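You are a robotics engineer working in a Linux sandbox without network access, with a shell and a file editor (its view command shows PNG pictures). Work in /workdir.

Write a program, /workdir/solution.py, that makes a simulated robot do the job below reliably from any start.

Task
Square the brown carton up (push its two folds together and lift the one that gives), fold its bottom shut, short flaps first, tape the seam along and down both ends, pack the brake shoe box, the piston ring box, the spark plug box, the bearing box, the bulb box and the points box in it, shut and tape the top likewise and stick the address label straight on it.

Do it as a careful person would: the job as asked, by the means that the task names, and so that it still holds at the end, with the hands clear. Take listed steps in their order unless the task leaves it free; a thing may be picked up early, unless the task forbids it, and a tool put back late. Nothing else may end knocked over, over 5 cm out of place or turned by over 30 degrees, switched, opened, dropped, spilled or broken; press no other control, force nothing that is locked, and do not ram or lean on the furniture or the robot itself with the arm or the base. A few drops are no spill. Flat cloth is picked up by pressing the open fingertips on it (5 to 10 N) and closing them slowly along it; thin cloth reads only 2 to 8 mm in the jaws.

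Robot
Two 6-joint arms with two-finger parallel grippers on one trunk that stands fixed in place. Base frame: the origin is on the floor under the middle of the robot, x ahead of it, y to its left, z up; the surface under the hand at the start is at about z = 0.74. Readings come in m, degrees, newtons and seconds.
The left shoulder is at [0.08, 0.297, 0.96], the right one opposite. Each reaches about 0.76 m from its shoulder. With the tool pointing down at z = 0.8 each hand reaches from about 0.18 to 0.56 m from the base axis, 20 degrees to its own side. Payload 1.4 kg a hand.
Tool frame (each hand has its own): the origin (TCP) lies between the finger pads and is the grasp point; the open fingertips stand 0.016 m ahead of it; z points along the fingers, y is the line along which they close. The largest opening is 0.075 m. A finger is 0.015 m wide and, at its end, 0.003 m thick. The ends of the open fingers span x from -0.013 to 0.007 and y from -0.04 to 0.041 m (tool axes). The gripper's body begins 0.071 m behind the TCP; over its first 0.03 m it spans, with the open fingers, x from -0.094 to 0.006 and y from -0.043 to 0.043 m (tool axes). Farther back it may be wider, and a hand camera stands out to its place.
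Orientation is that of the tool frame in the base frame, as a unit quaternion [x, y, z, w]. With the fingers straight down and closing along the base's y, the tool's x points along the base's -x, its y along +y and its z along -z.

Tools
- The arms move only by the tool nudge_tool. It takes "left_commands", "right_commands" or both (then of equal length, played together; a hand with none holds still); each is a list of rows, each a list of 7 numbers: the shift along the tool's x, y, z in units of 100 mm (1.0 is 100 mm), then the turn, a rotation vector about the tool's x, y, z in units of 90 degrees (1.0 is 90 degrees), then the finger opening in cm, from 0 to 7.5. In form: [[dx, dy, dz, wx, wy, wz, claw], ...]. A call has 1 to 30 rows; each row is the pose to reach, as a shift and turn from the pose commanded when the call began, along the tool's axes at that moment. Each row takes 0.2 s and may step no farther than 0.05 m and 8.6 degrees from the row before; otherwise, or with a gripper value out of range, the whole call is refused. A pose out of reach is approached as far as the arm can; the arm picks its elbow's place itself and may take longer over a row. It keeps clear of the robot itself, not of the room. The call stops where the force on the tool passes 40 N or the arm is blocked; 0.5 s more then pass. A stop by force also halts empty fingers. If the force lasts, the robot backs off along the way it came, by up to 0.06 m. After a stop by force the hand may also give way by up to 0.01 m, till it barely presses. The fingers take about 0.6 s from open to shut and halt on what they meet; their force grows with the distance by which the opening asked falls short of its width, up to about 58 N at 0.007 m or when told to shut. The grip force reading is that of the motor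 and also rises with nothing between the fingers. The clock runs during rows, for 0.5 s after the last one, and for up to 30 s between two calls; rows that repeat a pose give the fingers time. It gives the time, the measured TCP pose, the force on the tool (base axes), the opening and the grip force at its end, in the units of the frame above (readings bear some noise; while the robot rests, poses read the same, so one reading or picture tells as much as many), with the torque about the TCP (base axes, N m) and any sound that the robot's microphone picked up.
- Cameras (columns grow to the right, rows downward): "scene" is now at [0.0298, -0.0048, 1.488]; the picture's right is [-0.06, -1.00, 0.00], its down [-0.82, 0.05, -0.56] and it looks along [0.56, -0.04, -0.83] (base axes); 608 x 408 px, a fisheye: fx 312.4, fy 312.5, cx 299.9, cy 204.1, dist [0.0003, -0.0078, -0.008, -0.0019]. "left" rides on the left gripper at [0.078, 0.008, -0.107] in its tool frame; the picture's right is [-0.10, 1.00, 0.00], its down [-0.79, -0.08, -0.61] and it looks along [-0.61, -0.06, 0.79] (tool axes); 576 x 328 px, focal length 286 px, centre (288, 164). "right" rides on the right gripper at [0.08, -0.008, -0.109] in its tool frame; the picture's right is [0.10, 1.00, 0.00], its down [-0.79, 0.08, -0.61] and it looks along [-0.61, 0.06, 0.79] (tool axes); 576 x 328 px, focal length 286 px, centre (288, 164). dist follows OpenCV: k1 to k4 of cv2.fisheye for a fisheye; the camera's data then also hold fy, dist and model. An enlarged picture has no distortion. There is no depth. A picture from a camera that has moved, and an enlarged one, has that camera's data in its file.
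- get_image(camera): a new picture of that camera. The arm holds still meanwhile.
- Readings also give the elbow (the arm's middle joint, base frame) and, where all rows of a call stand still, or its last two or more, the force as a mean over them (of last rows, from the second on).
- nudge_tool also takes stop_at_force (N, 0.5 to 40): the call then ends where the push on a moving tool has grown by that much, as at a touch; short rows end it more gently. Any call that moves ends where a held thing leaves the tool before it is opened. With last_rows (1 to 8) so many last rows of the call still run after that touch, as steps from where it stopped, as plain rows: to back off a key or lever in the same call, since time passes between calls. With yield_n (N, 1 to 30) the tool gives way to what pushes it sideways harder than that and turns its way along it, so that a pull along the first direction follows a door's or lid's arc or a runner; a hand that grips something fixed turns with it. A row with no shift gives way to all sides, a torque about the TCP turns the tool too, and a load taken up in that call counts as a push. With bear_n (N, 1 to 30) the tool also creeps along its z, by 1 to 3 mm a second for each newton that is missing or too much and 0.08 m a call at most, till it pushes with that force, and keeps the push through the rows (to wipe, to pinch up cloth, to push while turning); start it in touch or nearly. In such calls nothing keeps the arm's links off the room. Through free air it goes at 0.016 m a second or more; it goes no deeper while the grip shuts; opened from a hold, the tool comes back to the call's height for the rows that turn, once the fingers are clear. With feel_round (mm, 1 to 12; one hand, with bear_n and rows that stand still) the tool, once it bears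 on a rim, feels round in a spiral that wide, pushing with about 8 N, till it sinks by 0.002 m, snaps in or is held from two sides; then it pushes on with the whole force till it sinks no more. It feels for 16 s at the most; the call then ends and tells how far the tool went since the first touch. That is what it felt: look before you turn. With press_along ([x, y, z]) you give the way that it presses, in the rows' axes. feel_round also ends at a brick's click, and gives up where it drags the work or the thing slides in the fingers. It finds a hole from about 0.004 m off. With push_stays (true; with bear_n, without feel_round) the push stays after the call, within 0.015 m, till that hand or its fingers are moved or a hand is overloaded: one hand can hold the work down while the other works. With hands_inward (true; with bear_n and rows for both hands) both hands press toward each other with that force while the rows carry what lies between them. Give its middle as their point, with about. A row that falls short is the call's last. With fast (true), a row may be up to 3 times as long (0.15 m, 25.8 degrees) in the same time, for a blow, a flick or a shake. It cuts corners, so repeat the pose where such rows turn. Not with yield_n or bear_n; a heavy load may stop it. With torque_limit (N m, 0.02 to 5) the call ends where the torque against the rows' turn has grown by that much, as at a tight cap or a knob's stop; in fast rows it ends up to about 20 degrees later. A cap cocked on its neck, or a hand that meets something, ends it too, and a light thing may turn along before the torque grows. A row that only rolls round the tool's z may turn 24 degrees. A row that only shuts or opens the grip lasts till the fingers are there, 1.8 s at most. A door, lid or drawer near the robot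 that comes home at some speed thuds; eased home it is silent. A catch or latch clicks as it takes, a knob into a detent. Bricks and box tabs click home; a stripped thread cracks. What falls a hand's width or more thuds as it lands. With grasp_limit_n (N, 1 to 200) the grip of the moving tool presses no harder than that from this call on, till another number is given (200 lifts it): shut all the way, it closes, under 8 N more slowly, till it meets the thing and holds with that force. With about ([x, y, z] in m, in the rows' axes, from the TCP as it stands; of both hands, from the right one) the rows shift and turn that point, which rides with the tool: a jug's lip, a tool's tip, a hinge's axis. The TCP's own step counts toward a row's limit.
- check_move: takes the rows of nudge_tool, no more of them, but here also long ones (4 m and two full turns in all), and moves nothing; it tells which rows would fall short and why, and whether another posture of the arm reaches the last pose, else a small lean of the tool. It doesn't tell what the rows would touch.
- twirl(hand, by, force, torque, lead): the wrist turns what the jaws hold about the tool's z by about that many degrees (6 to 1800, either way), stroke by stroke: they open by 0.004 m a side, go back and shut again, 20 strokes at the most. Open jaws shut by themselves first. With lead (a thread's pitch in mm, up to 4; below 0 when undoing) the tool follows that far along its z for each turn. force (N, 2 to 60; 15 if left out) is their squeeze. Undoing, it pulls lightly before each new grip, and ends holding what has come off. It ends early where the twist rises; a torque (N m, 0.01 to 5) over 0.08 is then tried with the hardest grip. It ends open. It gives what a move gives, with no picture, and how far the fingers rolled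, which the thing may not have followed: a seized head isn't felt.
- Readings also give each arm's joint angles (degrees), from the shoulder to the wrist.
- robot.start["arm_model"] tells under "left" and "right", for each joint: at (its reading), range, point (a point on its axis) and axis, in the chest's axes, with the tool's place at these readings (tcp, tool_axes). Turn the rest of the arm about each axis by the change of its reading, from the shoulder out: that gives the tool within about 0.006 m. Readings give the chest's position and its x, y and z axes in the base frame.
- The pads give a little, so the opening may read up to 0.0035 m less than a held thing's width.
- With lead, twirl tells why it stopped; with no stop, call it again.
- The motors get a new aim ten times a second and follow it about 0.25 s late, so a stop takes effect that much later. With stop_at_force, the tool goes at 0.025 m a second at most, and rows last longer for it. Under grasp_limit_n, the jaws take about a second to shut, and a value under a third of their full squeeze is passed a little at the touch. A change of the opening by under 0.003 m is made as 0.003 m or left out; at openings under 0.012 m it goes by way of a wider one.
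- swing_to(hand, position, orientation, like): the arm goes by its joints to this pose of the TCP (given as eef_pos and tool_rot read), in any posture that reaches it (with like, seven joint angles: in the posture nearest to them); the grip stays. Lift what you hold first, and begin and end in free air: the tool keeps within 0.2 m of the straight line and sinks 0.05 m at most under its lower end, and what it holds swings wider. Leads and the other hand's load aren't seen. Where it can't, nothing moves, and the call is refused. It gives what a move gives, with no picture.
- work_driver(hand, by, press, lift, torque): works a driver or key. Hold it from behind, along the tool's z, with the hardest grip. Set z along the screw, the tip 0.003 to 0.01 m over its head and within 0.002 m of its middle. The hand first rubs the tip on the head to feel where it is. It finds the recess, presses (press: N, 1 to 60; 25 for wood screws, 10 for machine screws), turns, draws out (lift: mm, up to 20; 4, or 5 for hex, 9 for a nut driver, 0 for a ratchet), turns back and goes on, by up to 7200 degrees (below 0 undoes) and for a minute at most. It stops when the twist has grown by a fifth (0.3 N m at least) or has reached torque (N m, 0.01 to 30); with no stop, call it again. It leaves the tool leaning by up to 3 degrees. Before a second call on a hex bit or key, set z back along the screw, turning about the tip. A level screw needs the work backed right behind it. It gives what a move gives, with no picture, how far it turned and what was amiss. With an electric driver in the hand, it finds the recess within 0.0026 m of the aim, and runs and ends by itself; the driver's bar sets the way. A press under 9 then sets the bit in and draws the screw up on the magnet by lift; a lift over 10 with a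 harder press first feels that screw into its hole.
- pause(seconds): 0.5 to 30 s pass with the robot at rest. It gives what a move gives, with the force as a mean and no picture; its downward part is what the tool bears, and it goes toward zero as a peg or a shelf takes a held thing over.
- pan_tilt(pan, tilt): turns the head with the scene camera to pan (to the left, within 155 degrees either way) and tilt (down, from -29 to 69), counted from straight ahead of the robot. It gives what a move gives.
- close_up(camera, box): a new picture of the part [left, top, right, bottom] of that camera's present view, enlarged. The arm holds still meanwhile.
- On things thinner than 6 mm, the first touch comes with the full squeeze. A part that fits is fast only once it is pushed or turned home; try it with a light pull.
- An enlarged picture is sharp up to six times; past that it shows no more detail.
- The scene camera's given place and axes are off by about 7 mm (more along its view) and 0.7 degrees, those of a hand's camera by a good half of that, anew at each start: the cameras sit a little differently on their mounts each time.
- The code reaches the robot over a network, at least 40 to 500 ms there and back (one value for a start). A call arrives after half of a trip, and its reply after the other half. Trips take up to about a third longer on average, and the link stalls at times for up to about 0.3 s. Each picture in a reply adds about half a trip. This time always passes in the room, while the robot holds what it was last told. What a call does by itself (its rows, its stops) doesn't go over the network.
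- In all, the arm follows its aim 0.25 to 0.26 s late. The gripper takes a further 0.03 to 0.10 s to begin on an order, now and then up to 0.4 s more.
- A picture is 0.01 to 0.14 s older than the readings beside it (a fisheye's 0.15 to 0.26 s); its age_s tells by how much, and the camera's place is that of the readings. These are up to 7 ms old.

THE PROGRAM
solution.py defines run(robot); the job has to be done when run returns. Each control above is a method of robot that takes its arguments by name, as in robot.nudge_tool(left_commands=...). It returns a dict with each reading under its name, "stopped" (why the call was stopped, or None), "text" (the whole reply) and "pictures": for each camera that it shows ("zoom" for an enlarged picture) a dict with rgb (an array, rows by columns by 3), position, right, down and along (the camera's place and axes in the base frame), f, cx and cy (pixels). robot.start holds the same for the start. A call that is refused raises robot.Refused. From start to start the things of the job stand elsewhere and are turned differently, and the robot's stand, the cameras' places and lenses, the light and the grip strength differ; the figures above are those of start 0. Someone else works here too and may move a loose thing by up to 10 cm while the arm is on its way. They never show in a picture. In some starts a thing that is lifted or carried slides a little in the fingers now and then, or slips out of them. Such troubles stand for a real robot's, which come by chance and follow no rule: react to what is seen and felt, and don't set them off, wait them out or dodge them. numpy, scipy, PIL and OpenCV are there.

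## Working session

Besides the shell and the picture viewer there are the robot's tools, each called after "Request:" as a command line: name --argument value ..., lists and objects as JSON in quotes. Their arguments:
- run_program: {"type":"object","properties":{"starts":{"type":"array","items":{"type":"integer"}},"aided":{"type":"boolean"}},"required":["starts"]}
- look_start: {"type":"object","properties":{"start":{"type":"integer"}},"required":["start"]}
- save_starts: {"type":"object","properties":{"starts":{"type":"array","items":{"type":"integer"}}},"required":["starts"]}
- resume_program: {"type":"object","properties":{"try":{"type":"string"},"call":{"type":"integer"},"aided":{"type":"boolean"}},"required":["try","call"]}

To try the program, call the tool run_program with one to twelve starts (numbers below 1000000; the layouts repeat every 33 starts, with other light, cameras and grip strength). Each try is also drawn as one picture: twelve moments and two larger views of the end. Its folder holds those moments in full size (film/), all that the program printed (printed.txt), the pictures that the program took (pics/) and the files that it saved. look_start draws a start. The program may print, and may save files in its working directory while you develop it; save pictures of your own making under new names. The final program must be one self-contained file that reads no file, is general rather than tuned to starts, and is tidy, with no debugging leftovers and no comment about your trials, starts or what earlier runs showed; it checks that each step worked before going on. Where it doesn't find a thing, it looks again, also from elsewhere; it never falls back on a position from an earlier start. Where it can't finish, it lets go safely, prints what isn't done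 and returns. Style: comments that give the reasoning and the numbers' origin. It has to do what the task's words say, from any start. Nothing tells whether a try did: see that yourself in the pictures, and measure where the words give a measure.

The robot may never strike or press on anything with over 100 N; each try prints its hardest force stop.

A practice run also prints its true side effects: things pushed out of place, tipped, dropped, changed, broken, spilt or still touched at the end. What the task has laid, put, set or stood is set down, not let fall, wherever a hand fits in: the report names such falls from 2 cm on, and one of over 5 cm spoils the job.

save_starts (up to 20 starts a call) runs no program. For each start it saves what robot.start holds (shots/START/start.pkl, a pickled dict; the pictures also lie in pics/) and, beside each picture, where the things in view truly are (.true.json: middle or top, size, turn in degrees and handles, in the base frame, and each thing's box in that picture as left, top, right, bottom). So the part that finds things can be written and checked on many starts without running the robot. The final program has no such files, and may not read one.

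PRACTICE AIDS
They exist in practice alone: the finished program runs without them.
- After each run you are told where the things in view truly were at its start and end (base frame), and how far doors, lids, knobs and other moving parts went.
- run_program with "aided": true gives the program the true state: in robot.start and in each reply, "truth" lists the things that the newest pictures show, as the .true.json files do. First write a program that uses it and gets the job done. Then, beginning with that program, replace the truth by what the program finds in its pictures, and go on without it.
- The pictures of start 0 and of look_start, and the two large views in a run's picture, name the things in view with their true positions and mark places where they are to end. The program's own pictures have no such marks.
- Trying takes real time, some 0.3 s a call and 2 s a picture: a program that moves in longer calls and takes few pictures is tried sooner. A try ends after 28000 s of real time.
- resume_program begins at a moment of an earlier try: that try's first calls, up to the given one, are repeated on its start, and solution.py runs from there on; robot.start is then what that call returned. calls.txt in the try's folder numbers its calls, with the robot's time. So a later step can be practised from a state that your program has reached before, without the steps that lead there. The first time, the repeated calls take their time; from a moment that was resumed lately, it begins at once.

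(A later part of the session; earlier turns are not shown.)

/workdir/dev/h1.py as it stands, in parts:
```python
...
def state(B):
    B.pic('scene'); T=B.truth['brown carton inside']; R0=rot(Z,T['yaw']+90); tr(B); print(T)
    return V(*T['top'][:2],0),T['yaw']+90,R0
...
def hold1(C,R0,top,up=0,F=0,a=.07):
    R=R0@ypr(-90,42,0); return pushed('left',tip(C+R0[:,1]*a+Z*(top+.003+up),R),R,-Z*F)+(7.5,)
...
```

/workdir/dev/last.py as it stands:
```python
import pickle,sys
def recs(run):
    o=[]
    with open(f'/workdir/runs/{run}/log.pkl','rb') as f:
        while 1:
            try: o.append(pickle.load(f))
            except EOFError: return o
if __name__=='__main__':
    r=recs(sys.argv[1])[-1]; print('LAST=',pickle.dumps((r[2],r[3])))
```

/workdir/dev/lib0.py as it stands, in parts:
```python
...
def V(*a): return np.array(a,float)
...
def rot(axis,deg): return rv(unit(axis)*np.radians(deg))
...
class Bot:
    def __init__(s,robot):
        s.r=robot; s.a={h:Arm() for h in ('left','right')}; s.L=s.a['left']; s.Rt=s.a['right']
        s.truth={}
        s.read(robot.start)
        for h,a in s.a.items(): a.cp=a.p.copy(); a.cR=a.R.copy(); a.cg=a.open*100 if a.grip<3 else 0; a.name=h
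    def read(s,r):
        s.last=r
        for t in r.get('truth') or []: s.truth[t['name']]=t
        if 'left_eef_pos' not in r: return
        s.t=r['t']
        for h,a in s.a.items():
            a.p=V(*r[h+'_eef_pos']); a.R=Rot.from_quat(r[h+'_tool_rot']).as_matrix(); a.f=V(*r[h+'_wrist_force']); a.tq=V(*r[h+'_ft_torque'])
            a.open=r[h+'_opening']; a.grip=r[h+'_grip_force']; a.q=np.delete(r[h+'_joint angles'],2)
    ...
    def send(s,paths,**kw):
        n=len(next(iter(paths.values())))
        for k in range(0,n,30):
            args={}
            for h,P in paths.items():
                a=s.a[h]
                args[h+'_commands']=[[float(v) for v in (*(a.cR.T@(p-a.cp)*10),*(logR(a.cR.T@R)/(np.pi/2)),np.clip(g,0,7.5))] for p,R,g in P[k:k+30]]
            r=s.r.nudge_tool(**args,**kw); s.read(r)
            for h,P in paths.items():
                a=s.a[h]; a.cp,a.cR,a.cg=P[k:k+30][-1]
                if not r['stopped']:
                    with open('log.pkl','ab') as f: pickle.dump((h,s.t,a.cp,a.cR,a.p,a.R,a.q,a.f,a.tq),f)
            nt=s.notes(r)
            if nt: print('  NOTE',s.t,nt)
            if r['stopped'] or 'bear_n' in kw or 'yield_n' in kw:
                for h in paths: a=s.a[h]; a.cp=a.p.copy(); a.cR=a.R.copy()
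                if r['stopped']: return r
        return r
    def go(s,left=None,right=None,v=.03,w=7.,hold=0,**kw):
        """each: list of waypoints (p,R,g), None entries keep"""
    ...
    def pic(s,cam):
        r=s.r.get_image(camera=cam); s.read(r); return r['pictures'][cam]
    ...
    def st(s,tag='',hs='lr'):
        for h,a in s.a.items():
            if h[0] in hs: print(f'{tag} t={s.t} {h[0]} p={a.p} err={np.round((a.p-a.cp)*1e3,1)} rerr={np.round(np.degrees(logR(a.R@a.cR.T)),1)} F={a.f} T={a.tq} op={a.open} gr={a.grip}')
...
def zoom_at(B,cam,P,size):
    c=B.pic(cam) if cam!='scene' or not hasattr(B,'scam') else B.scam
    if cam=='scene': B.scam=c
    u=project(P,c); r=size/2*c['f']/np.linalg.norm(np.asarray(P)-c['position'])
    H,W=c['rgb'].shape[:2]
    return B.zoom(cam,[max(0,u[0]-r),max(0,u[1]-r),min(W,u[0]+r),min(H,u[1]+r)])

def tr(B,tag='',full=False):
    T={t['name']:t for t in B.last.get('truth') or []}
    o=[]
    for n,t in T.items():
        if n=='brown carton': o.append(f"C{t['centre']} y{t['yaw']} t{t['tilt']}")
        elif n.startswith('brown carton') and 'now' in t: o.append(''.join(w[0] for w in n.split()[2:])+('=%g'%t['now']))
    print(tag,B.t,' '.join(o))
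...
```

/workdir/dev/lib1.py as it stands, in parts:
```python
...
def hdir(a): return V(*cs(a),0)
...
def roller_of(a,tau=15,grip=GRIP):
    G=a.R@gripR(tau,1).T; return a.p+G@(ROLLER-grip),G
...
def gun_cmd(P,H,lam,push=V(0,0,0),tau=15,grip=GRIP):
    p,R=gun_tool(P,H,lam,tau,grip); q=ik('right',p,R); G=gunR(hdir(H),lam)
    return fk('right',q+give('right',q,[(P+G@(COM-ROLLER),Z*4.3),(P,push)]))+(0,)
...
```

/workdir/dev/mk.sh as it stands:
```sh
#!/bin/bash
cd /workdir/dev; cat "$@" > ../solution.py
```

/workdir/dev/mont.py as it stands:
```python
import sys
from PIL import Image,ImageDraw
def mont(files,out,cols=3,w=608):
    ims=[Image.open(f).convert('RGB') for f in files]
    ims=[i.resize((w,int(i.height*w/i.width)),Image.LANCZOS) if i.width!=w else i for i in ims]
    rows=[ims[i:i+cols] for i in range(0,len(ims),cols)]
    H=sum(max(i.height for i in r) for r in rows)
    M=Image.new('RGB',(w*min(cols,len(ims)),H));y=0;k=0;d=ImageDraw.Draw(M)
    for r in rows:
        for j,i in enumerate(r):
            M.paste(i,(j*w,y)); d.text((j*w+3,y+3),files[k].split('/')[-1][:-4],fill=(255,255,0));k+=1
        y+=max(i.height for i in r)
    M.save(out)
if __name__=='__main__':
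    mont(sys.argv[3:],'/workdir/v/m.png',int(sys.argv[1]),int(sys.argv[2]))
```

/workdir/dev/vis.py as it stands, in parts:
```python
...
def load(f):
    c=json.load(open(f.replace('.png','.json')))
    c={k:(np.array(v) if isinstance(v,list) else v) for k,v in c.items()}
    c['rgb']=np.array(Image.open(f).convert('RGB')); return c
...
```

Request:
resume_program --try "028_start6" --call 98 --aided true

```text
start 6: the program ran to its end; ended at 275 s after 33 calls; force stops 0; side effects: pk carton back bottom is still touched; pk carton front bottom is still touched; pk gun is still touched; picture: runs/029_start6/film.png
truly, at the start (base frame, m): brown carton middle [0.428, 0.005, 0.742], turned -90.0 degrees; brake shoe box middle [0.633, 0.356, 0.758], turned 139.0 degrees; brown carton inside top [0.383, 0.005, 0.818], turned -90.0 degrees; piston ring box middle [0.319, 0.185, 0.749], turned -45.0 degrees; spark plug box middle [0.647, 0.238, 0.753], turned -120.0 degrees; bearing box middle [0.596, -0.023, 0.751], turned -162.0 degrees; bulb box middle [0.289, 0.289, 0.759], turned -14.0 degrees; points box middle [0.382, 0.402, 0.752], turned -140.0 degrees; address label middle [0.543, -0.475, 0.815], turned -90.0 degrees; brown carton back bottom flap middle [0.339, -0.145, 0.751], turned to 0.0 degrees (shut 90.0, open 0.0); brown carton front bottom flap middle [0.339, 0.005, 0.742], turned to 0.0 degrees (shut 90.0, open 0.0); brown carton left bottom flap middle [0.343, 0.04, 0.748], turned to 0.0 degrees (shut 90.0, open 0.0); brown carton left wall middle [0.428, 0.04, 0.748], turned to 2.0 degrees (shut 90.0, open 0.0); brown carton back wall middle [0.428, -0.145, 0.751], turned to 178.0 degrees (shut 90.0, open 0.0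); brown carton left top flap middle [0.513, 0.04, 0.748], turned to 0.0 degrees (shut 90.0, open 0.0); brown carton front top flap middle [0.517, 0.005, 0.742], turned to 0.0 degrees (shut 90.0, open 0.0)
truly, at the end (base frame, m): brown carton middle [0.378, -0.035, 0.866], turned -24.0 degrees; brake shoe box middle [0.633, 0.356, 0.758], turned 139.0 degrees; piston ring box middle [0.318, 0.215, 0.749], turned -48.0 degrees; spark plug box middle [0.647, 0.238, 0.753], turned -120.0 degrees; bearing box middle [0.596, -0.023, 0.751], turned -162.0 degrees; bulb box middle [0.289, 0.289, 0.759], turned -14.0 degrees; address label middle [0.543, -0.475, 0.815], turned -90.0 degrees; brown carton left bottom flap middle [0.345, 0.063, 0.912], turned to 92.4 degrees (shut 90.0, open 0.0); brown carton left wall middle [0.31, 0.08, 0.866], turned to 87.4 degrees (shut 90.0, open 0.0); red tape gun middle [0.611, -0.072, 1.031], turned -131.0 degrees; brown carton front bottom flap middle [0.394, 0.0, 0.922], turned to 82.1 degrees (shut 90.0, open 0.0); brown carton back bottom flap middle [0.431, 0.068, 0.922], turned to 82.4 degrees (shut 90.0, open 0.0); brown carton back wall middle [0.447, 0.103, 0.866], turned to 92.6 degrees (shut 90.0, open 0.0); brown carton left top flap middle [0.311, 0.08, 0.782], turned to 1.2 degrees (shut 90.0, open 0.0); brown carton front top flap middle [0.378, -0.035, 0.778], turned to -0.0 degrees (shut 90.0, open 0.0); brown carton back top flap middle [0.446, 0.102, 0.778], turned to 1.4 degrees (shut 90.0, open 0.0)
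truly, parts that move: brown carton back bottom flap turns from 90 (shut) to 0 (open) degrees: 0 at the start, -0.1 to 85 on the way, 82.4 at the end; brown carton front bottom flap turns from 90 (shut) to 0 (open) degrees: 0 at the start, 0 to 82.1 on the way, 82.1 at the end; brown carton left bottom flap turns from 90 (shut) to 0 (open) degrees: 0 at the start, 0 to 96.3 on the way, 92.4 at the end; brown carton left wall turns from 90 (shut) to 0 (open) degrees: 2 at the start, 2 to 87.9 on the way, 87.4 at the end; brown carton back wall turns from 90 (shut) to 0 (open) degrees: 178 at the start, 92.1 to 178 on the way, 92.6 at the end; brown carton left top flap turns from 90 (shut) to 0 (open) degrees: 0 at the start, 0 to 1.2 on the way, 1.2 at the end; brown carton front top flap turns from 90 (shut) to 0 (open) degrees: 0 at the start, -0.8 to 0.1 on the way, -0 at the end; brown carton right bottom flap turns from 90 (shut) to 0 (open) degrees: 96.2 at the start, 88.5 to 96.2 on the way, 89.5 at the end
 199.6 C[0.379, -0.035, 0.866] y-24.0 t90 bbf=38.5 fbf=30.1 bw=92.1 lbf=92.4 rbf=88.5 ftf=-0.3 lw=87.9
{'name': 'brown carton inside', 'top': [0.41, 0.035, 0.911], 'size': [0.208, 0.138], 'yaw': -24.0}
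held 212.7 C[0.379, -0.034, 0.866] y-24.0 t90 fbf=76.9 bbf=85 lbf=92.4 bw=92.1 lw=87.9 btf=2 ftf=-0.8
 t=212.7 l p=[0.4176 0.0754 0.9326] err=[10.2 -8.2 34.3] rerr=[-6.3 -2.9 -0.9] F=[ 0.3 -0.4  6.6] T=[-0.09  0.05  0.01] op=0.0 gr=46.1
 t=212.7 r p=[ 0.3933 -0.0045  0.9354] err=[ 1.9 11.  37.8] rerr=[ 6.5 -1.9  1. ] F=[-1.3 -0.6  5.5] T=[0.07 0.03 0.01] op=0.0 gr=45.2
 215.9 C[0.379, -0.034, 0.866] y-24.0 t90 bbf=48.7 fbf=43.2 bw=92.6 lbf=92.4 rbf=89 lw=87.4 btf=2
{'name': 'brown carton inside', 'top': [0.41, 0.036, 0.911], 'size': [0.208, 0.138], 'yaw': -24.0}
{'handle': (array([ 0.3774, -0.3644]), array([-0.9964, -0.0845]), array([0.0401, 0.1382])), 'hub': (array([ 0.4982, -0.3271]), array([0.0643, 0.0649]))}
[ 0.3774 -0.3644  0.769 ] 4.847551880681612 [ 0.4982 -0.3271  0.769 ]
grip t=232.3 r p=[ 0.4136 -0.3635  0.7753] err=[-3.7 -2.4  6.3] rerr=[0.3 0.2 0.4] F=[0.7 0.8 3.6] T=[ 0.05  0.13 -0.09] op=0.0218 gr=59.3
{'name': 'red tape gun', 'centre': [0.367, -0.326, 0.769], 'size': [0.307, 0.125, 0.058], 'yaw': -81.0, 'tilt': 0, 'foot_top_z': [0.74, 0.798], 'handles': [[0.336, -0.236, 0.769]]}
grip 257.6 roller [ 0.34  -0.471  0.755] lam 0.4 lean 88.7 dq [ 0.1 -1.3  0.7 -0.2 -0.9 -0.4] F [1.3 0.8 1.6] T [ 0.22  0.15 -0.04] 0.0218 [([0.366, -0.327, 0.769], [[0.335, -0.237, 0.769]])]
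lift 260.7 roller [ 0.331 -0.469  0.934] lam -2.4 lean 86.1 dq [-0.2  0.4  2.  -0.8 -3.3 -0.7] F [-0.9 -0.7 -5.8] T [0.19 0.08 0.  ] 0.0218 [([0.358, -0.325, 0.948], [[0.328, -0.235, 0.953]])]
ready 264.9 roller [ 0.574 -0.043  0.893] lam -0.1 lean 0.2 dq [ 0.  -0.4  3.4  4.6  0.9 -0.1] F [-10.4  -1.3  -8.2] T [0.02 0.03 0.  ] 0.0218 [([0.61, -0.072, 1.032], [[0.596, -0.064, 1.125]])]
 t=274.3 l p=[0.3326 0.0719 0.9384] err=[ 31.6 -25.9  49. ] rerr=[-8.8 -8.9  0.3] F=[-1.1  1.8 13.8] T=[-0.03  0.04  0.  ] op=0.0745 gr=0.0
 274.3 C[0.378, -0.035, 0.866] y-24.0 t90 lbf=92.4 lw=87.4 fbf=82.1 bbf=82.4 bw=92.6 ltf=1.2 ftf=-0 btf=1.4
{'name': 'brown carton inside', 'top': [0.41, 0.036, 0.911], 'size': [0.208, 0.138], 'yaw': -24.0}
```

```bash
cd /workdir; tail -3 runs/029_start6/calls.txt; python3 dev/last.py 029_start6; python3 dev/mont.py 2 700 $(ls runs/029_start6/pics/*scene.png | tail -2) runs/029_start6/film/11*
```

```text
129 270.3 s get_image
130 274.3 s nudge_tool
131 274.5 s get_image
LAST= b'\x80\x04\x95\x0b\x01\x00\x00\x00\x00\x00\x00\x8c\x16numpy._core.multiarray\x94\x8c\x0c_reconstruct\x94\x93\x94\x8c\x05numpy\x94\x8c\x07ndarray\x94\x93\x94K\x00\x85\x94C\x01b\x94\x87\x94R\x94(K\x01K\x03\x85\x94h\x03\x8c\x05dtype\x94\x93\x94\x8c\x02f8\x94\x89\x88\x87\x94R\x94(K\x03\x8c\x01<\x94NNNJ\xff\xff\xff\xffJ\xff\xff\xff\xffK\x00t\x94b\x89C\x18m4\xd1\xaa\xd7B\xd3?X\x86\xe6\xc6x\t\xb9?\xeeA\x98\xb4\xa2u\xec?\x94t\x94bh\x02h\x05K\x00\x85\x94h\x07\x87\x94R\x94(K\x01K\x03K\x03\x86\x94h\x0f\x89CH\x7f\xef\xb4QX\xcc\xe8\xbf\xdb\tZ\x14\xd2\x1c\xdb?\x03\xb1U\xc5\xb1\x04\xde?\xb3\x1fr\xcb\xee5\xd9?\xde\\\x038:\xee\xec?\xd5\x90\x0b\x0f\xcc6\xc5\xbf[<\xfa\xec\xea\xa1\xdf\xbfN\x8ba\xf5\xc6\xd6\xac?\xa6\xcf\xca\xc1w\xc2\xeb\xbf\x94t\x94b\x86\x94.'
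```

View /workdir/v/m.png

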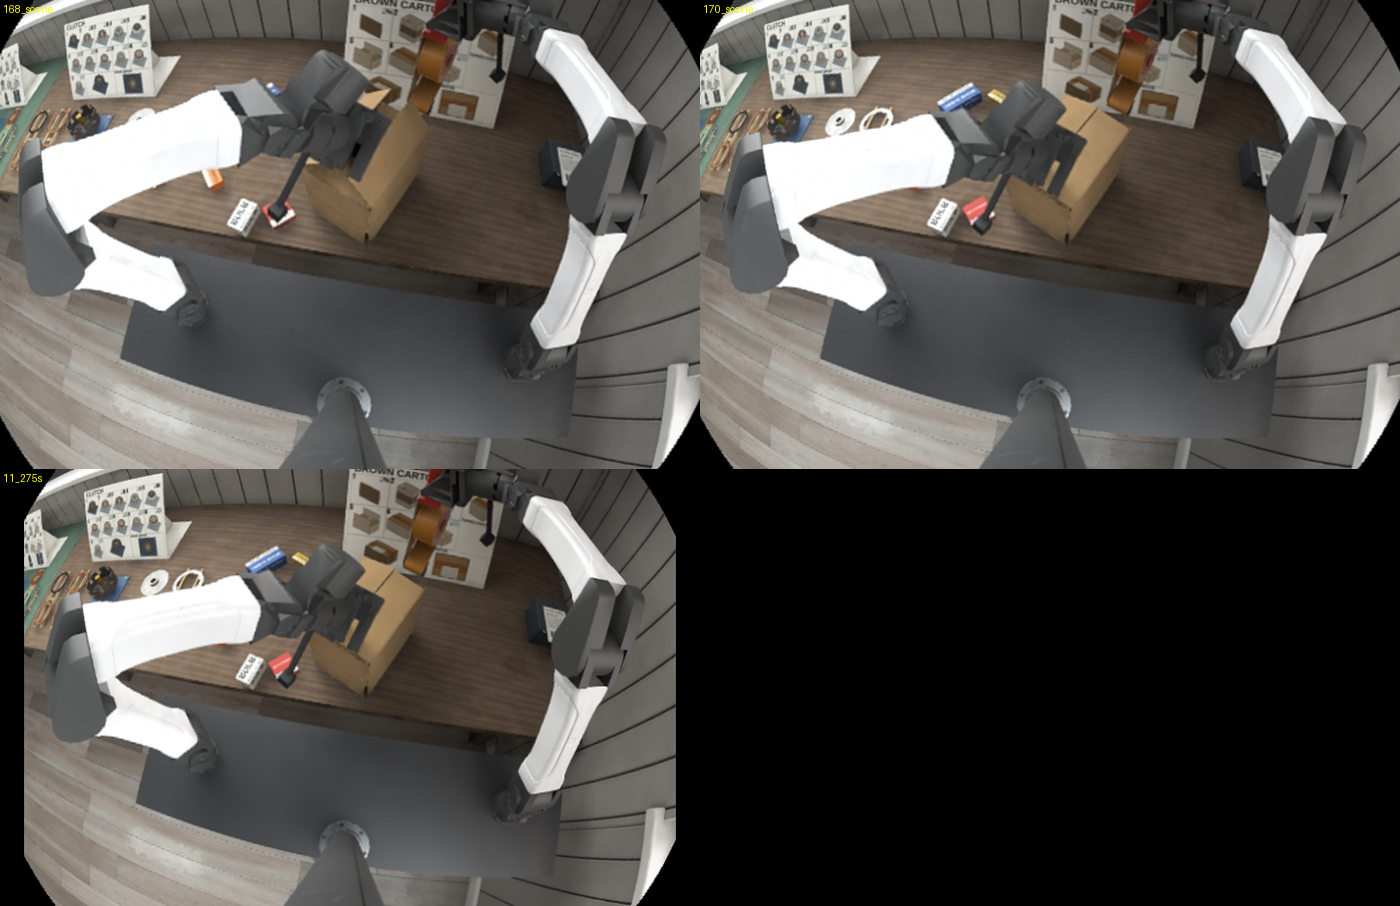

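```bash
cd /workdir/dev; cat > last.py <<'EOF'
import pickle,sys,numpy as np
def recs(run):
    o=[]
    with open(f'/workdir/runs/{run}/log.pkl','rb') as f:
        while 1:
            try: o.append(pickle.load(f))
            except EOFError: return o
if __name__=='__main__':
    out={}
    if len(sys.argv)>1:
        t=[float(l.split()[1]) for l in open(f'/workdir/runs/{sys.argv[1]}/calls.txt') if l.split()[0]==sys.argv[2]][0]
        for run in sys.argv[:2:-1]+[sys.argv[1]]:
            for r in recs(run):
                if r[1]<=t+.06: out[r[0]]=(r[2].tolist(),r[3].tolist(),r[9] if len(r)>9 else None)
    open('/workdir/dev/last_.py','w').write(f'LAST={out!r}\n')
EOF
python3 - <<'EOF'
s=open('lib0.py').read()
s=s.replace("a.name=h\n","a.name=h\n        if robot.start['t']>0:\n            for h,(p,R,g) in LAST.items(): a=s.a[h]; a.cp=V(*p); a.cR=np.array(R); a.cg=a.cg if g is None else g\n")
s=s.replace("a.q,a.f,a.tq),f)","a.q,a.f,a.tq,a.cg),f)")
open('lib0.py','w').write(s)
EOF
echo '#!/bin/bash
cd /workdir/dev; cat last_.py "$@" > ../solution.py' > mk.sh
python3 last.py 029_start6 131
cat > h2.py <<'EOF'
def run(robot):
    B=Bot(robot); top=.917; C,y,R0=state(B); H=y+90; A=hdir(H)
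    B.go(left=hold1(C,R0,top,0,13)[:2]+(3.5,),v=.005,hold=6); B.st('','l'); C,y,R0=state(B); B.scam=B.pic('scene')
    def to(a,h,lam,F=V(0,0,0),v=.006,**k):
        B.go(right=gun_cmd(C+A*a+Z*(top+h),H,lam,F),v=v,w=3,**k); P,G=roller_of(B.Rt)
        print((a,h,lam),'roller',np.round(((P-C)@A,(P-C)@R0[:,0],P[2]-top),3),'lam %.0f'%np.degrees(np.arcsin(G[2,1])),'F',np.round((B.Rt.f@A,B.Rt.f[2]),1),'FL',np.round((B.L.f@A,B.L.f[2]),1))
    def z(a=-.1): zoom_at(B,'scene',C+A*a+Z*(top),.2); tr(B)
    to(-.145,-.045,0,v=.02); to(-.125,-.045,0); to(-.123,-.045,0,A*4,hold=3); z()
    to(-.123,-.02,0,A*4); to(-.123,0,0,A*4); z()
    to(-.118,.009,0,(A-Z)*3); to(-.11,.012,0,-Z*5+A*2); z()
    to(-.08,.012,0,-Z*5+A*2); z(); to(-.04,.012,3,-Z*5+A*2); z(-.08); 
EOF
./mk.sh lib0.py lib1.py geo.py h1.py h2.py
```

```text
(no output)
```

Request:
resume_program --try "029_start6" --call 131 --aided true

```text
start 6: the program crashed; ended at 275 s after 1 calls; force stops 0; side effects: pk carton back bottom is still touched; pk carton front bottom is still touched; pk gun is still touched; picture: runs/030_start6/film.png
truly, at the start (base frame, m): brown carton middle [0.428, 0.005, 0.742], turned -90.0 degrees; brake shoe box middle [0.633, 0.356, 0.758], turned 139.0 degrees; brown carton inside top [0.383, 0.005, 0.818], turned -90.0 degrees; piston ring box middle [0.319, 0.185, 0.749], turned -45.0 degrees; spark plug box middle [0.647, 0.238, 0.753], turned -120.0 degrees; bearing box middle [0.596, -0.023, 0.751], turned -162.0 degrees; bulb box middle [0.289, 0.289, 0.759], turned -14.0 degrees; points box middle [0.382, 0.402, 0.752], turned -140.0 degrees; address label middle [0.543, -0.475, 0.815], turned -90.0 degrees; brown carton back bottom flap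 middle [0.339, -0.145, 0.751], turned to 0.0 degrees (shut 90.0, open 0.0); brown carton front bottom flap middle [0.339, 0.005, 0.742], turned to 0.0 degrees (shut 90.0, open 0.0); brown carton left bottom flap middle [0.343, 0.04, 0.748], turned to 0.0 degrees (shut 90.0, open 0.0); brown carton left wall middle [0.428, 0.04, 0.748], turned to 2.0 degrees (shut 90.0, open 0.0); brown carton back wall middle [0.428, -0.145, 0.751], turned to 178.0 degrees (shut 90.0, open 0.0); brown carton left top flap middle [0.513, 0.04, 0.748], turned to 0.0 degrees (shut 90.0, open 0.0); brown carton front top flap middle [0.517, 0.005, 0.742], turned to 0.0 degrees (shut 90.0, open 0.0)
truly, at the end (base frame, m): brown carton middle [0.378, -0.035, 0.866], turned -24.0 degrees; brake shoe box middle [0.633, 0.356, 0.758], turned 139.0 degrees; piston ring box middle [0.318, 0.215, 0.749], turned -48.0 degrees; spark plug box middle [0.647, 0.238, 0.753], turned -120.0 degrees; bearing box middle [0.596, -0.023, 0.751], turned -162.0 degrees; bulb box middle [0.289, 0.289, 0.759], turned -14.0 degrees; address label middle [0.543, -0.475, 0.815], turned -90.0 degrees; brown carton left bottom flap middle [0.345, 0.063, 0.912], turned to 92.4 degrees (shut 90.0, open 0.0); brown carton left wall middle [0.31, 0.08, 0.866], turned to 87.4 degrees (shut 90.0, open 0.0); red tape gun middle [0.611, -0.072, 1.031], turned -131.0 degrees; brown carton front bottom flap middle [0.394, 0.0, 0.922], turned to 82.1 degrees (shut 90.0, open 0.0); brown carton back bottom flap middle [0.431, 0.068, 0.922], turned to 82.4 degrees (shut 90.0, open 0.0); brown carton back wall middle [0.447, 0.103, 0.866], turned to 92.6 degrees (shut 90.0, open 0.0); brown carton left top flap middle [0.311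, 0.08, 0.782], turned to 1.2 degrees (shut 90.0, open 0.0); brown carton front top flap middle [0.378, -0.035, 0.778], turned to -0.0 degrees (shut 90.0, open 0.0); brown carton back top flap middle [0.446, 0.102, 0.778], turned to 1.4 degrees (shut 90.0, open 0.0)
truly, parts that move: brown carton back bottom flap turns from 90 (shut) to 0 (open) degrees: 0 at the start, 0 to 85 on the way, 82.4 at the end; brown carton front bottom flap turns from 90 (shut) to 0 (open) degrees: 0 at the start, 0 to 82.1 on the way, 82.1 at the end; brown carton left bottom flap turns from 90 (shut) to 0 (open) degrees: 0 at the start, 0 to 92.4 on the way, 92.4 at the end; brown carton left wall turns from 90 (shut) to 0 (open) degrees: 2 at the start, 2 to 87.9 on the way, 87.4 at the end; brown carton back wall turns from 90 (shut) to 0 (open) degrees: 178 at the start, 92.1 to 178 on the way, 92.6 at the end; brown carton left top flap turns from 90 (shut) to 0 (open) degrees: 0 at the start, 0 to 1.2 on the way, 1.2 at the end; brown carton front top flap turns from 90 (shut) to 0 (open) degrees: 0 at the start, -0.8 to 0 on the way, -0 at the end; brown carton right bottom flap turns from 90 (shut) to 0 (open) degrees: 88.5 at the start, 88.5 to 89.5 on the way, 89 at the end
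Traceback (most recent call last):
  File "solution.py", line 419, in run
    B=Bot(robot); top=.917; C,y,R0=state(B); H=y+90; A=hdir(H)
                                   ~~~~~^^^
  File "solution.py", line 337, in state
    B.pic('scene'); T=B.truth['brown carton inside']; R0=rot(Z,T['yaw']+90); tr(B); print(T)
                      ~~~~~~~^^^^^^^^^^^^^^^^^^^^^^^
KeyError: 'brown carton inside'
```

```bash
cd /workdir/dev; python3 - <<'EOF'
s=open('h1.py').read()
s=s.replace("""    B.pic('scene'); T=B.truth['brown carton inside']; R0=rot(Z,T['yaw']+90); tr(B); print(T)
    return V(*T['top'][:2],0),T['yaw']+90,R0""","""    B.pic('scene'); T=B.truth['brown carton']; y=T['yaw']+90; R0=rot(Z,y); tr(B)
    return V(*T['centre'][:2],0)+R0[:,0]*.0765,y,R0""")
open('h1.py','w').write(s)
EOF
./mk.sh lib0.py lib1.py geo.py h1.py h2.py
```

```text
(no output)
```

Request:
resume_program --try "029_start6" --call 131 --aided true

```text
start 6: the program ran to its end; ended at 295 s after 18 calls; force stops 0; side effects: pk carton back bottom is still touched; pk carton front bottom is still touched; pk gun is still touched; picture: runs/031_start6/film.png
truly, at the start (base frame, m): brown carton middle [0.428, 0.005, 0.742], turned -90.0 degrees; brake shoe box middle [0.633, 0.356, 0.758], turned 139.0 degrees; brown carton inside top [0.383, 0.005, 0.818], turned -90.0 degrees; piston ring box middle [0.319, 0.185, 0.749], turned -45.0 degrees; spark plug box middle [0.647, 0.238, 0.753], turned -120.0 degrees; bearing box middle [0.596, -0.023, 0.751], turned -162.0 degrees; bulb box middle [0.289, 0.289, 0.759], turned -14.0 degrees; points box middle [0.382, 0.402, 0.752], turned -140.0 degrees; address label middle [0.543, -0.475, 0.815], turned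 -90.0 degrees; brown carton back bottom flap middle [0.339, -0.145, 0.751], turned to 0.0 degrees (shut 90.0, open 0.0); brown carton front bottom flap middle [0.339, 0.005, 0.742], turned to 0.0 degrees (shut 90.0, open 0.0); brown carton left bottom flap middle [0.343, 0.04, 0.748], turned to 0.0 degrees (shut 90.0, open 0.0); brown carton left wall middle [0.428, 0.04, 0.748], turned to 2.0 degrees (shut 90.0, open 0.0); brown carton back wall middle [0.428, -0.145, 0.751], turned to 178.0 degrees (shut 90.0, open 0.0); brown carton left top flap middle [0.513, 0.04, 0.748], turned to 0.0 degrees (shut 90.0, open 0.0); brown carton front top flap middle [0.517, 0.005, 0.742], turned to 0.0 degrees (shut 90.0, open 0.0)
truly, at the end (base frame, m): brown carton middle [0.373, -0.032, 0.87], turned -24.0 degrees; brake shoe box middle [0.633, 0.356, 0.758], turned 139.0 degrees; piston ring box middle [0.318, 0.215, 0.749], turned -48.0 degrees; spark plug box middle [0.647, 0.238, 0.753], turned -120.0 degrees; bulb box middle [0.289, 0.289, 0.759], turned -14.0 degrees; address label middle [0.543, -0.475, 0.815], turned -90.0 degrees; brown carton left bottom flap middle [0.339, 0.066, 0.913], turned to 92.4 degrees (shut 90.0, open 0.0); brown carton left wall middle [0.306, 0.083, 0.866], turned to 87.4 degrees (shut 90.0, open 0.0); red tape gun middle [0.522, -0.05, 1.061], turned -37.0 degrees; brown carton front bottom flap middle [0.387, 0.004, 0.921], turned to 90.4 degrees (shut 90.0, open 0.0); brown carton back bottom flap middle [0.425, 0.071, 0.921], turned to 90.3 degrees (shut 90.0, open 0.0); brown carton back wall middle [0.442, 0.105, 0.87], turned to 92.6 degrees (shut 90.0, open 0.0); brown carton left top flap middle [0.309, 0.081, 0.781],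 turned to 1.2 degrees (shut 90.0, open 0.0); brown carton right bottom flap middle [0.474, 0.008, 0.919], turned to 90.6 degrees (shut 90.0, open 0.0); brown carton front top flap middle [0.376, -0.033, 0.781], turned to 0.2 degrees (shut 90.0, open 0.0); brown carton right wall middle [0.51, -0.009, 0.874], turned to 87.4 degrees (shut 90.0, open 0.0)
truly, parts that move: brown carton back bottom flap turns from 90 (shut) to 0 (open) degrees: 0 at the start, 0 to 90.3 on the way, 90.3 at the end; brown carton front bottom flap turns from 90 (shut) to 0 (open) degrees: 0 at the start, 0 to 90.4 on the way, 90.4 at the end; brown carton left bottom flap turns from 90 (shut) to 0 (open) degrees: 0 at the start, 0 to 92.4 on the way, 92.4 at the end; brown carton left wall turns from 90 (shut) to 0 (open) degrees: 2 at the start, 2 to 87.4 on the way, 87.4 at the end; brown carton back wall turns from 90 (shut) to 0 (open) degrees: 178 at the start, 92.6 to 178 on the way, 92.6 at the end; brown carton left top flap turns from 90 (shut) to 0 (open) degrees: 0 at the start, 0 to 1.2 on the way, 1.2 at the end; brown carton front top flap turns from 90 (shut) to 0 (open) degrees: 0 at the start, 0 to 0.4 on the way, 0.2 at the end; brown carton right bottom flap turns from 90 (shut) to 0 (open) degrees: 89.5 at the start, 89.5 to 90.6 on the way, 90.6 at the end
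 274.5 C[0.378, -0.035, 0.866] y-24.0 t90 lbf=92.4 lw=87.4 fbf=82.1 bbf=82.4 bw=92.6 ltf=1.2 rbf=89.5 ftf=-0 rw=87.4
 t=277.6 l p=[0.3316 0.0726 0.9318] err=[ 42.8 -33.8  52.9] rerr=[-10.3 -11.3   0.6] F=[-1.9  1.2 14.3] T=[-0.04 -0.02  0.03] op=0.036 gr=3.2
 277.6 C[0.378, -0.034, 0.866] y-24.0 t90 lbf=92.4 lw=87.4 fbf=90.4 bbf=90.3 bw=92.6 ltf=1.2 rbf=90.6 ftf=0.4 rw=87.4
(-0.145, -0.045, 0) roller [-0.143 -0.002 -0.048] lam -1 F [-3.8 -4. ] FL [ 2.  14.8]
(-0.125, -0.045, 0) roller [-0.133 -0.002 -0.045] lam 1 F [-6.5 -2.2] FL [ 2.  15.6]
(-0.123, -0.045, 0) roller [-0.13  -0.002 -0.045] lam 1 F [-7.7 -3.1] FL [ 2. 16.]
 283.8 C[0.378, -0.034, 0.866] y-24.0 t90 lbf=92.4 lw=87.4 fbf=90.4 bbf=90.3 bw=92.6 ltf=1.2 rbf=90.6 ftf=0.4 rw=87.4
(-0.123, -0.02, 0) roller [-0.13  -0.003 -0.029] lam 0 F [-4.6 -7.2] FL [ 2.1 15.9]
(-0.123, 0, 0) roller [-0.13  -0.003 -0.005] lam 1 F [-3.2 -7. ] FL [ 1.8 14.9]
 287.2 C[0.378, -0.034, 0.866] y-24.0 t90 lbf=92.4 lw=87.4 fbf=90.4 bbf=90.3 bw=92.6 ltf=1.2 rbf=90.6 ftf=0.4 rw=87.4
(-0.118, 0.009, 0) roller [-0.13  -0.011 -0.01 ] lam 0 F [-3.7 -4.3] FL [ 1.5 15.7]
(-0.11, 0.012, 0) roller [-0.13  -0.015 -0.016] lam 1 F [-8.  -1.8] FL [ 2.3 14.9]
 289.7 C[0.378, -0.034, 0.866] y-24.0 t90 lbf=92.4 lw=87.4 fbf=90.4 bbf=90.3 bw=92.6 ltf=1.2 rbf=90.6 ftf=0.4 rw=87.4
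(-0.08, 0.012, 0) roller [-0.128 -0.017 -0.015] lam 5 F [-11.   -1.7] FL [ 2.5 15.2]
 291.7 C[0.378, -0.034, 0.867] y-24.0 t90 lbf=92.4 lw=87.4 fbf=90.4 bbf=90.3 bw=92.6 ltf=1.2 rbf=90.6 ftf=0.4 rw=87.4
(-0.04, 0.012, 3) roller [-0.118 -0.02  -0.005] lam 12 F [-12.1  -2. ] FL [ 4.8 17.3]
 294.5 C[0.373, -0.032, 0.87] y-24.0 t90 lbf=92.4 lw=87.4 fbf=90.4 bbf=90.3 bw=92.6 ltf=1.2 rbf=90.6 ftf=0.2 rw=87.4
```

```bash
cd /workdir; python3 dev/mont.py 3 520 $(ls runs/031_start6/pics/*zoom.png | tail -5)
```

```text
(no output)
```

View /workdir/v/m.png

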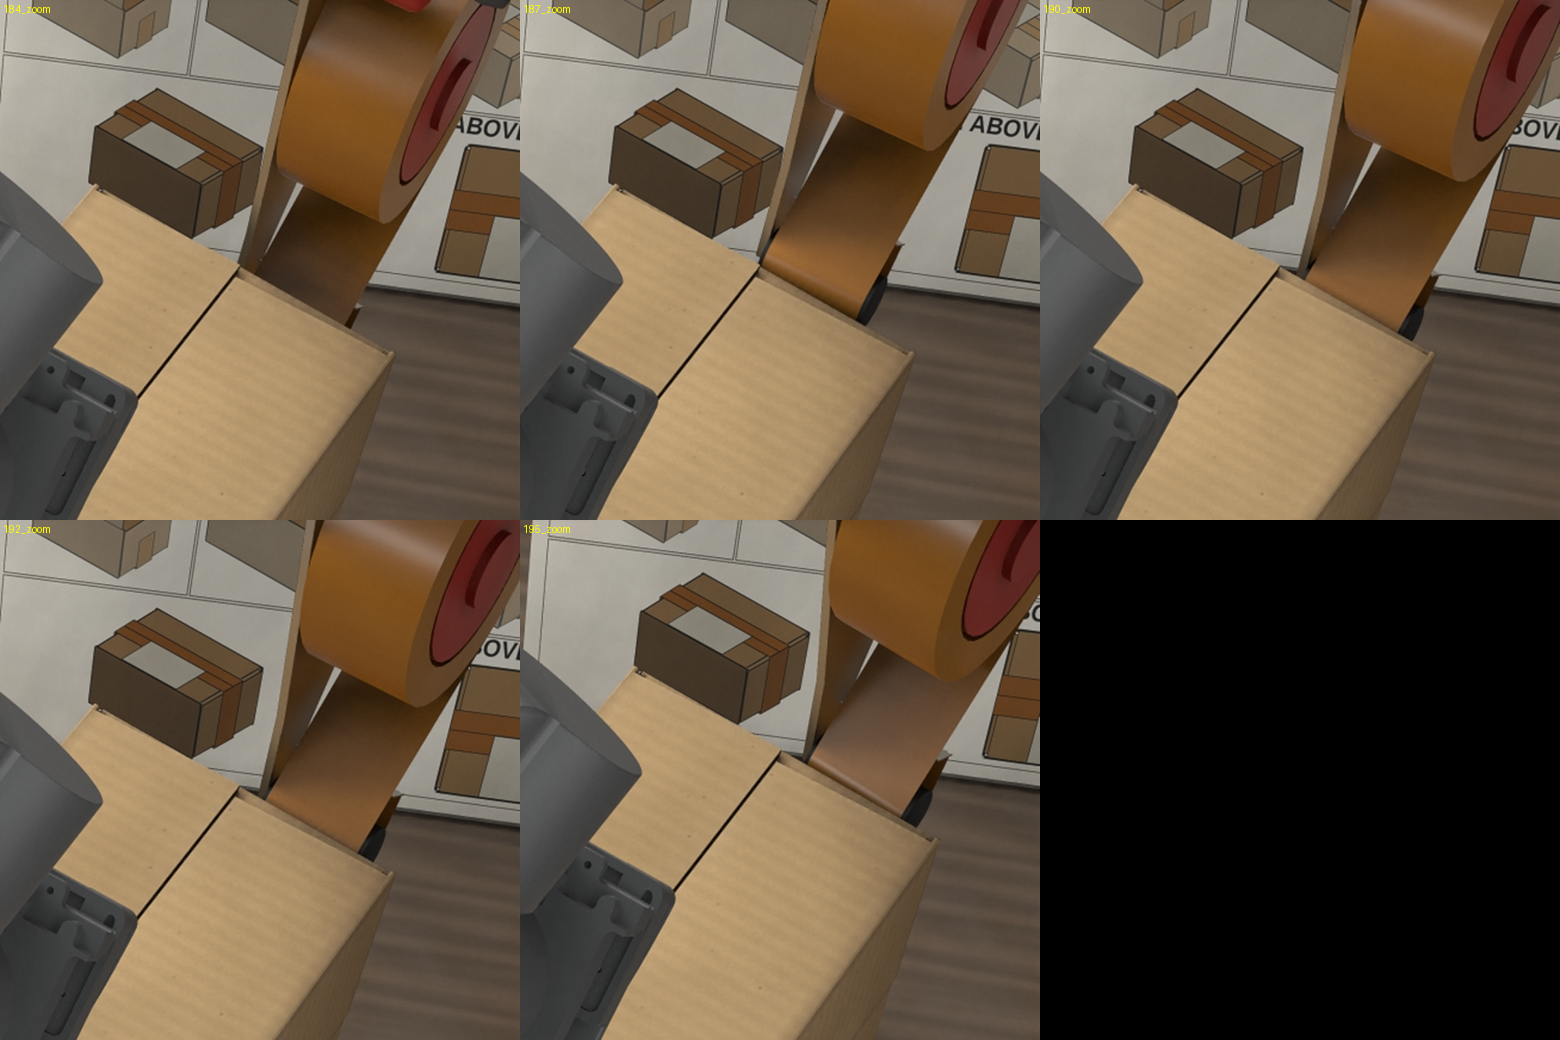

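```bash
cd /workdir/dev; sed -n 131,136p ../runs/031_start6/calls.txt; python3 last.py 031_start6 134 029_start6
cat > h2.py <<'EOF'
def run(robot):
    B=Bot(robot); top=.917; C,y,R0=state(B); H=y+90; A=hdir(H); B.scam=B.pic('scene'); b=.02
    def to(a,h,lam,F=V(0,0,0),v=.006,**k):
        B.go(right=gun_cmd(C+A*a+Z*(top+h)+R0[:,0]*b,H,lam,F),v=v,w=3,**k); P,G=roller_of(B.Rt)
        print((a,h,lam),'roller',np.round(((P-C)@A,(P-C)@R0[:,0],P[2]-top),3),'lam %.0f'%np.degrees(np.arcsin(G[2,1])),'F',np.round((B.Rt.f@A,B.Rt.f[2]),1),'FL',np.round((B.L.f@A,B.L.f[2]),1))
    def z(a=-.1): zoom_at(B,'scene',C+A*a+Z*(top),.2); tr(B)
    to(-.145,-.045,0,v=.02); to(-.128,-.045,0); to(-.128,-.045,0,A*4,hold=3)
    to(-.128,-.02,0,A*4); to(-.128,0.01,0,A*3); z(); B.pic('left')
    to(-.122,.025,0,A*2); to(-.105,.025,0,A*2); z()
    to(-.10,.015,0,-Z*5+A*1); z(); to(-.07,.015,0,-Z*5+A*2); z(); to(-.03,.015,3,-Z*5+A*2); z(-.08); B.pic('left')
EOF
./mk.sh lib0.py lib1.py geo.py h1.py h2.py
```

```text
131 274.5 s get_image
132 274.8 s get_image
133 277.6 s nudge_tool
134 277.8 s get_image
135 278.1 s get_image
136 279.5 s nudge_tool
```

Request:
resume_program --try "031_start6" --call 134 --aided true

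```text
start 6: the program ran to its end; ended at 300 s after 19 calls; force stops 0; side effects: pk carton back bottom is still touched; pk carton front bottom is still touched; pk gun is still touched; picture: runs/032_start6/film.png
truly, at the start (base frame, m): brown carton middle [0.428, 0.005, 0.742], turned -90.0 degrees; brake shoe box middle [0.633, 0.356, 0.758], turned 139.0 degrees; brown carton inside top [0.383, 0.005, 0.818], turned -90.0 degrees; piston ring box middle [0.319, 0.185, 0.749], turned -45.0 degrees; spark plug box middle [0.647, 0.238, 0.753], turned -120.0 degrees; bearing box middle [0.596, -0.023, 0.751], turned -162.0 degrees; bulb box middle [0.289, 0.289, 0.759], turned -14.0 degrees; points box middle [0.382, 0.402, 0.752], turned -140.0 degrees; address label middle [0.543, -0.475, 0.815], turned -90.0 degrees; brown carton back bottom flap middle [0.339, -0.145, 0.751], turned to 0.0 degrees (shut 90.0, open 0.0); brown carton front bottom flap middle [0.339, 0.005, 0.742], turned to 0.0 degrees (shut 90.0, open 0.0); brown carton left bottom flap middle [0.343, 0.04, 0.748], turned to 0.0 degrees (shut 90.0, open 0.0); brown carton left wall middle [0.428, 0.04, 0.748], turned to 2.0 degrees (shut 90.0, open 0.0); brown carton back wall middle [0.428, -0.145, 0.751], turned to 178.0 degrees (shut 90.0, open 0.0); brown carton left top flap middle [0.513, 0.04, 0.748], turned to 0.0 degrees (shut 90.0, open 0.0); brown carton front top flap middle [0.517, 0.005, 0.742], turned to 0.0 degrees (shut 90.0, open 0.0)
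truly, at the end (base frame, m): brown carton middle [0.378, -0.034, 0.866], turned -24.0 degrees; brake shoe box middle [0.633, 0.356, 0.758], turned 139.0 degrees; brown carton inside top [0.409, 0.036, 0.911], turned -24.0 degrees; piston ring box middle [0.318, 0.215, 0.749], turned -48.0 degrees; spark plug box middle [0.647, 0.238, 0.753], turned -120.0 degrees; bulb box middle [0.289, 0.289, 0.759], turned -14.0 degrees; address label middle [0.543, -0.475, 0.815], turned -90.0 degrees; brown carton left bottom flap middle [0.344, 0.063, 0.912], turned to 92.4 degrees (shut 90.0, open 0.0); brown carton left wall middle [0.31, 0.08, 0.866], turned to 87.4 degrees (shut 90.0, open 0.0); red tape gun middle [0.456, 0.018, 1.07], turned -170.0 degrees; brown carton front bottom flap middle [0.394, 0.001, 0.917], turned to 90.4 degrees (shut 90.0, open 0.0); brown carton back bottom flap middle [0.431, 0.068, 0.917], turned to 90.3 degrees (shut 90.0, open 0.0); brown carton back wall middle [0.447, 0.103, 0.866], turned to 92.6 degrees (shut 90.0, open 0.0); brown carton left top flap middle [0.311, 0.08, 0.782], turned to 1.2 degrees (shut 90.0, open 0.0); brown carton right bottom flap middle [0.48, 0.006, 0.913], turned to 90.6 degrees (shut 90.0, open 0.0); brown carton front top flap middle [0.378, -0.034, 0.778], turned to 0.4 degrees (shut 90.0, open 0.0)
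truly, parts that move: brown carton back bottom flap turns from 90 (shut) to 0 (open) degrees: 0 at the start, 0 to 90.3 on the way, 90.3 at the end; brown carton front bottom flap turns from 90 (shut) to 0 (open) degrees: 0 at the start, 0 to 90.4 on the way, 90.4 at the end; brown carton left bottom flap turns from 90 (shut) to 0 (open) degrees: 0 at the start, 0 to 92.4 on the way, 92.4 at the end; brown carton left wall turns from 90 (shut) to 0 (open) degrees: 2 at the start, 2 to 87.4 on the way, 87.4 at the end; brown carton back wall turns from 90 (shut) to 0 (open) degrees: 178 at the start, 92.6 to 178 on the way, 92.6 at the end; brown carton left top flap turns from 90 (shut) to 0 (open) degrees: 0 at the start, 0 to 1.2 on the way, 1.2 at the end; brown carton front top flap turns from 90 (shut) to 0 (open) degrees: 0 at the start, 0 to 0.4 on the way, 0.4 at the end; brown carton right bottom flap turns from 90 (shut) to 0 (open) degrees: 89.5 at the start, 89.5 to 90.6 on the way, 90.6 at the end
 277.8 C[0.378, -0.034, 0.866] y-24.0 t90 lbf=92.4 lw=87.4 fbf=90.4 bbf=90.3 bw=92.6 ltf=1.2 rbf=90.6 ftf=0.4 rw=87.4
(-0.145, -0.045, 0) roller [-0.141  0.018 -0.048] lam -1 F [-5.9 -2.9] FL [ 2.8 13.4]
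(-0.128, -0.045, 0) roller [-0.135  0.018 -0.046] lam 0 F [-6.6 -3. ] FL [ 2.2 14.9]
  NOTE 283.8 ['heard: rip']
(-0.128, -0.045, 0) roller [-0.131  0.018 -0.046] lam 0 F [-8.4 -1.6] FL [ 2.  13.9]
  NOTE 285.5 ['heard: rip']
(-0.128, -0.02, 0) roller [-0.131  0.016 -0.03 ] lam -0 F [-8.8 -4.1] FL [ 2.  15.2]
(-0.128, 0.01, 0) roller [-0.112  0.02   0.015] lam -2 F [ 1.2 -4.6] FL [ 1.  13.7]
 287.4 C[0.378, -0.034, 0.866] y-24.0 t90 lbf=92.4 lw=87.4 fbf=90.4 bbf=90.3 bw=92.6 ltf=1.2 rbf=90.6 ftf=0.4 rw=87.4
(-0.122, 0.025, 0) roller [-0.086  0.013  0.021] lam -6 F [ 4.1 -8.1] FL [ 2.  14.2]
(-0.105, 0.025, 0) roller [-0.071  0.013  0.022] lam -5 F [-5.3 -0.9] FL [ 2.2 14.8]
 290.8 C[0.378, -0.034, 0.866] y-24.0 t90 lbf=92.4 lw=87.4 fbf=90.4 bbf=90.3 bw=92.6 ltf=1.2 rbf=90.6 ftf=0.4
  NOTE 293.8 ['heard: snap, rip']
(-0.1, 0.015, 0) roller [-0.071  0.012  0.013] lam -5 F [0.  1.7] FL [ 1.9 13.7]
 293.8 C[0.378, -0.034, 0.866] y-24.0 t90 lbf=92.4 lw=87.4 fbf=90.4 bbf=90.3 bw=92.6 ltf=1.2 rbf=90.6 ftf=0.4
  NOTE 296.2 ['heard: rip']
(-0.07, 0.015, 0) roller [-0.043  0.014  0.014] lam -4 F [-5.1  3.6] FL [ 2.3 14.3]
 296.2 C[0.378, -0.034, 0.866] y-24.0 t90 lbf=92.4 lw=87.4 fbf=90.4 bbf=90.3 bw=92.6 ltf=1.2 rbf=90.6 ftf=0.4
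  NOTE 299.0 ['heard: rip, rip']
(-0.03, 0.015, 3) roller [-0.001  0.012  0.014] lam -1 F [-3.4  2.4] FL [ 1.8 13.7]
 299.0 C[0.378, -0.034, 0.866] y-24.0 t90 lbf=92.4 lw=87.4 fbf=90.4 bbf=90.3 bw=92.6 ltf=1.2 rbf=90.6 ftf=0.4
```

```bash
cd /workdir; R=$(ls -d runs/* | tail -1); python3 dev/mont.py 3 520 $(ls $R/pics/*zoom.png | tail -5) $(ls $R/pics/*left.png | tail -2)
```

```text
(no output)
```

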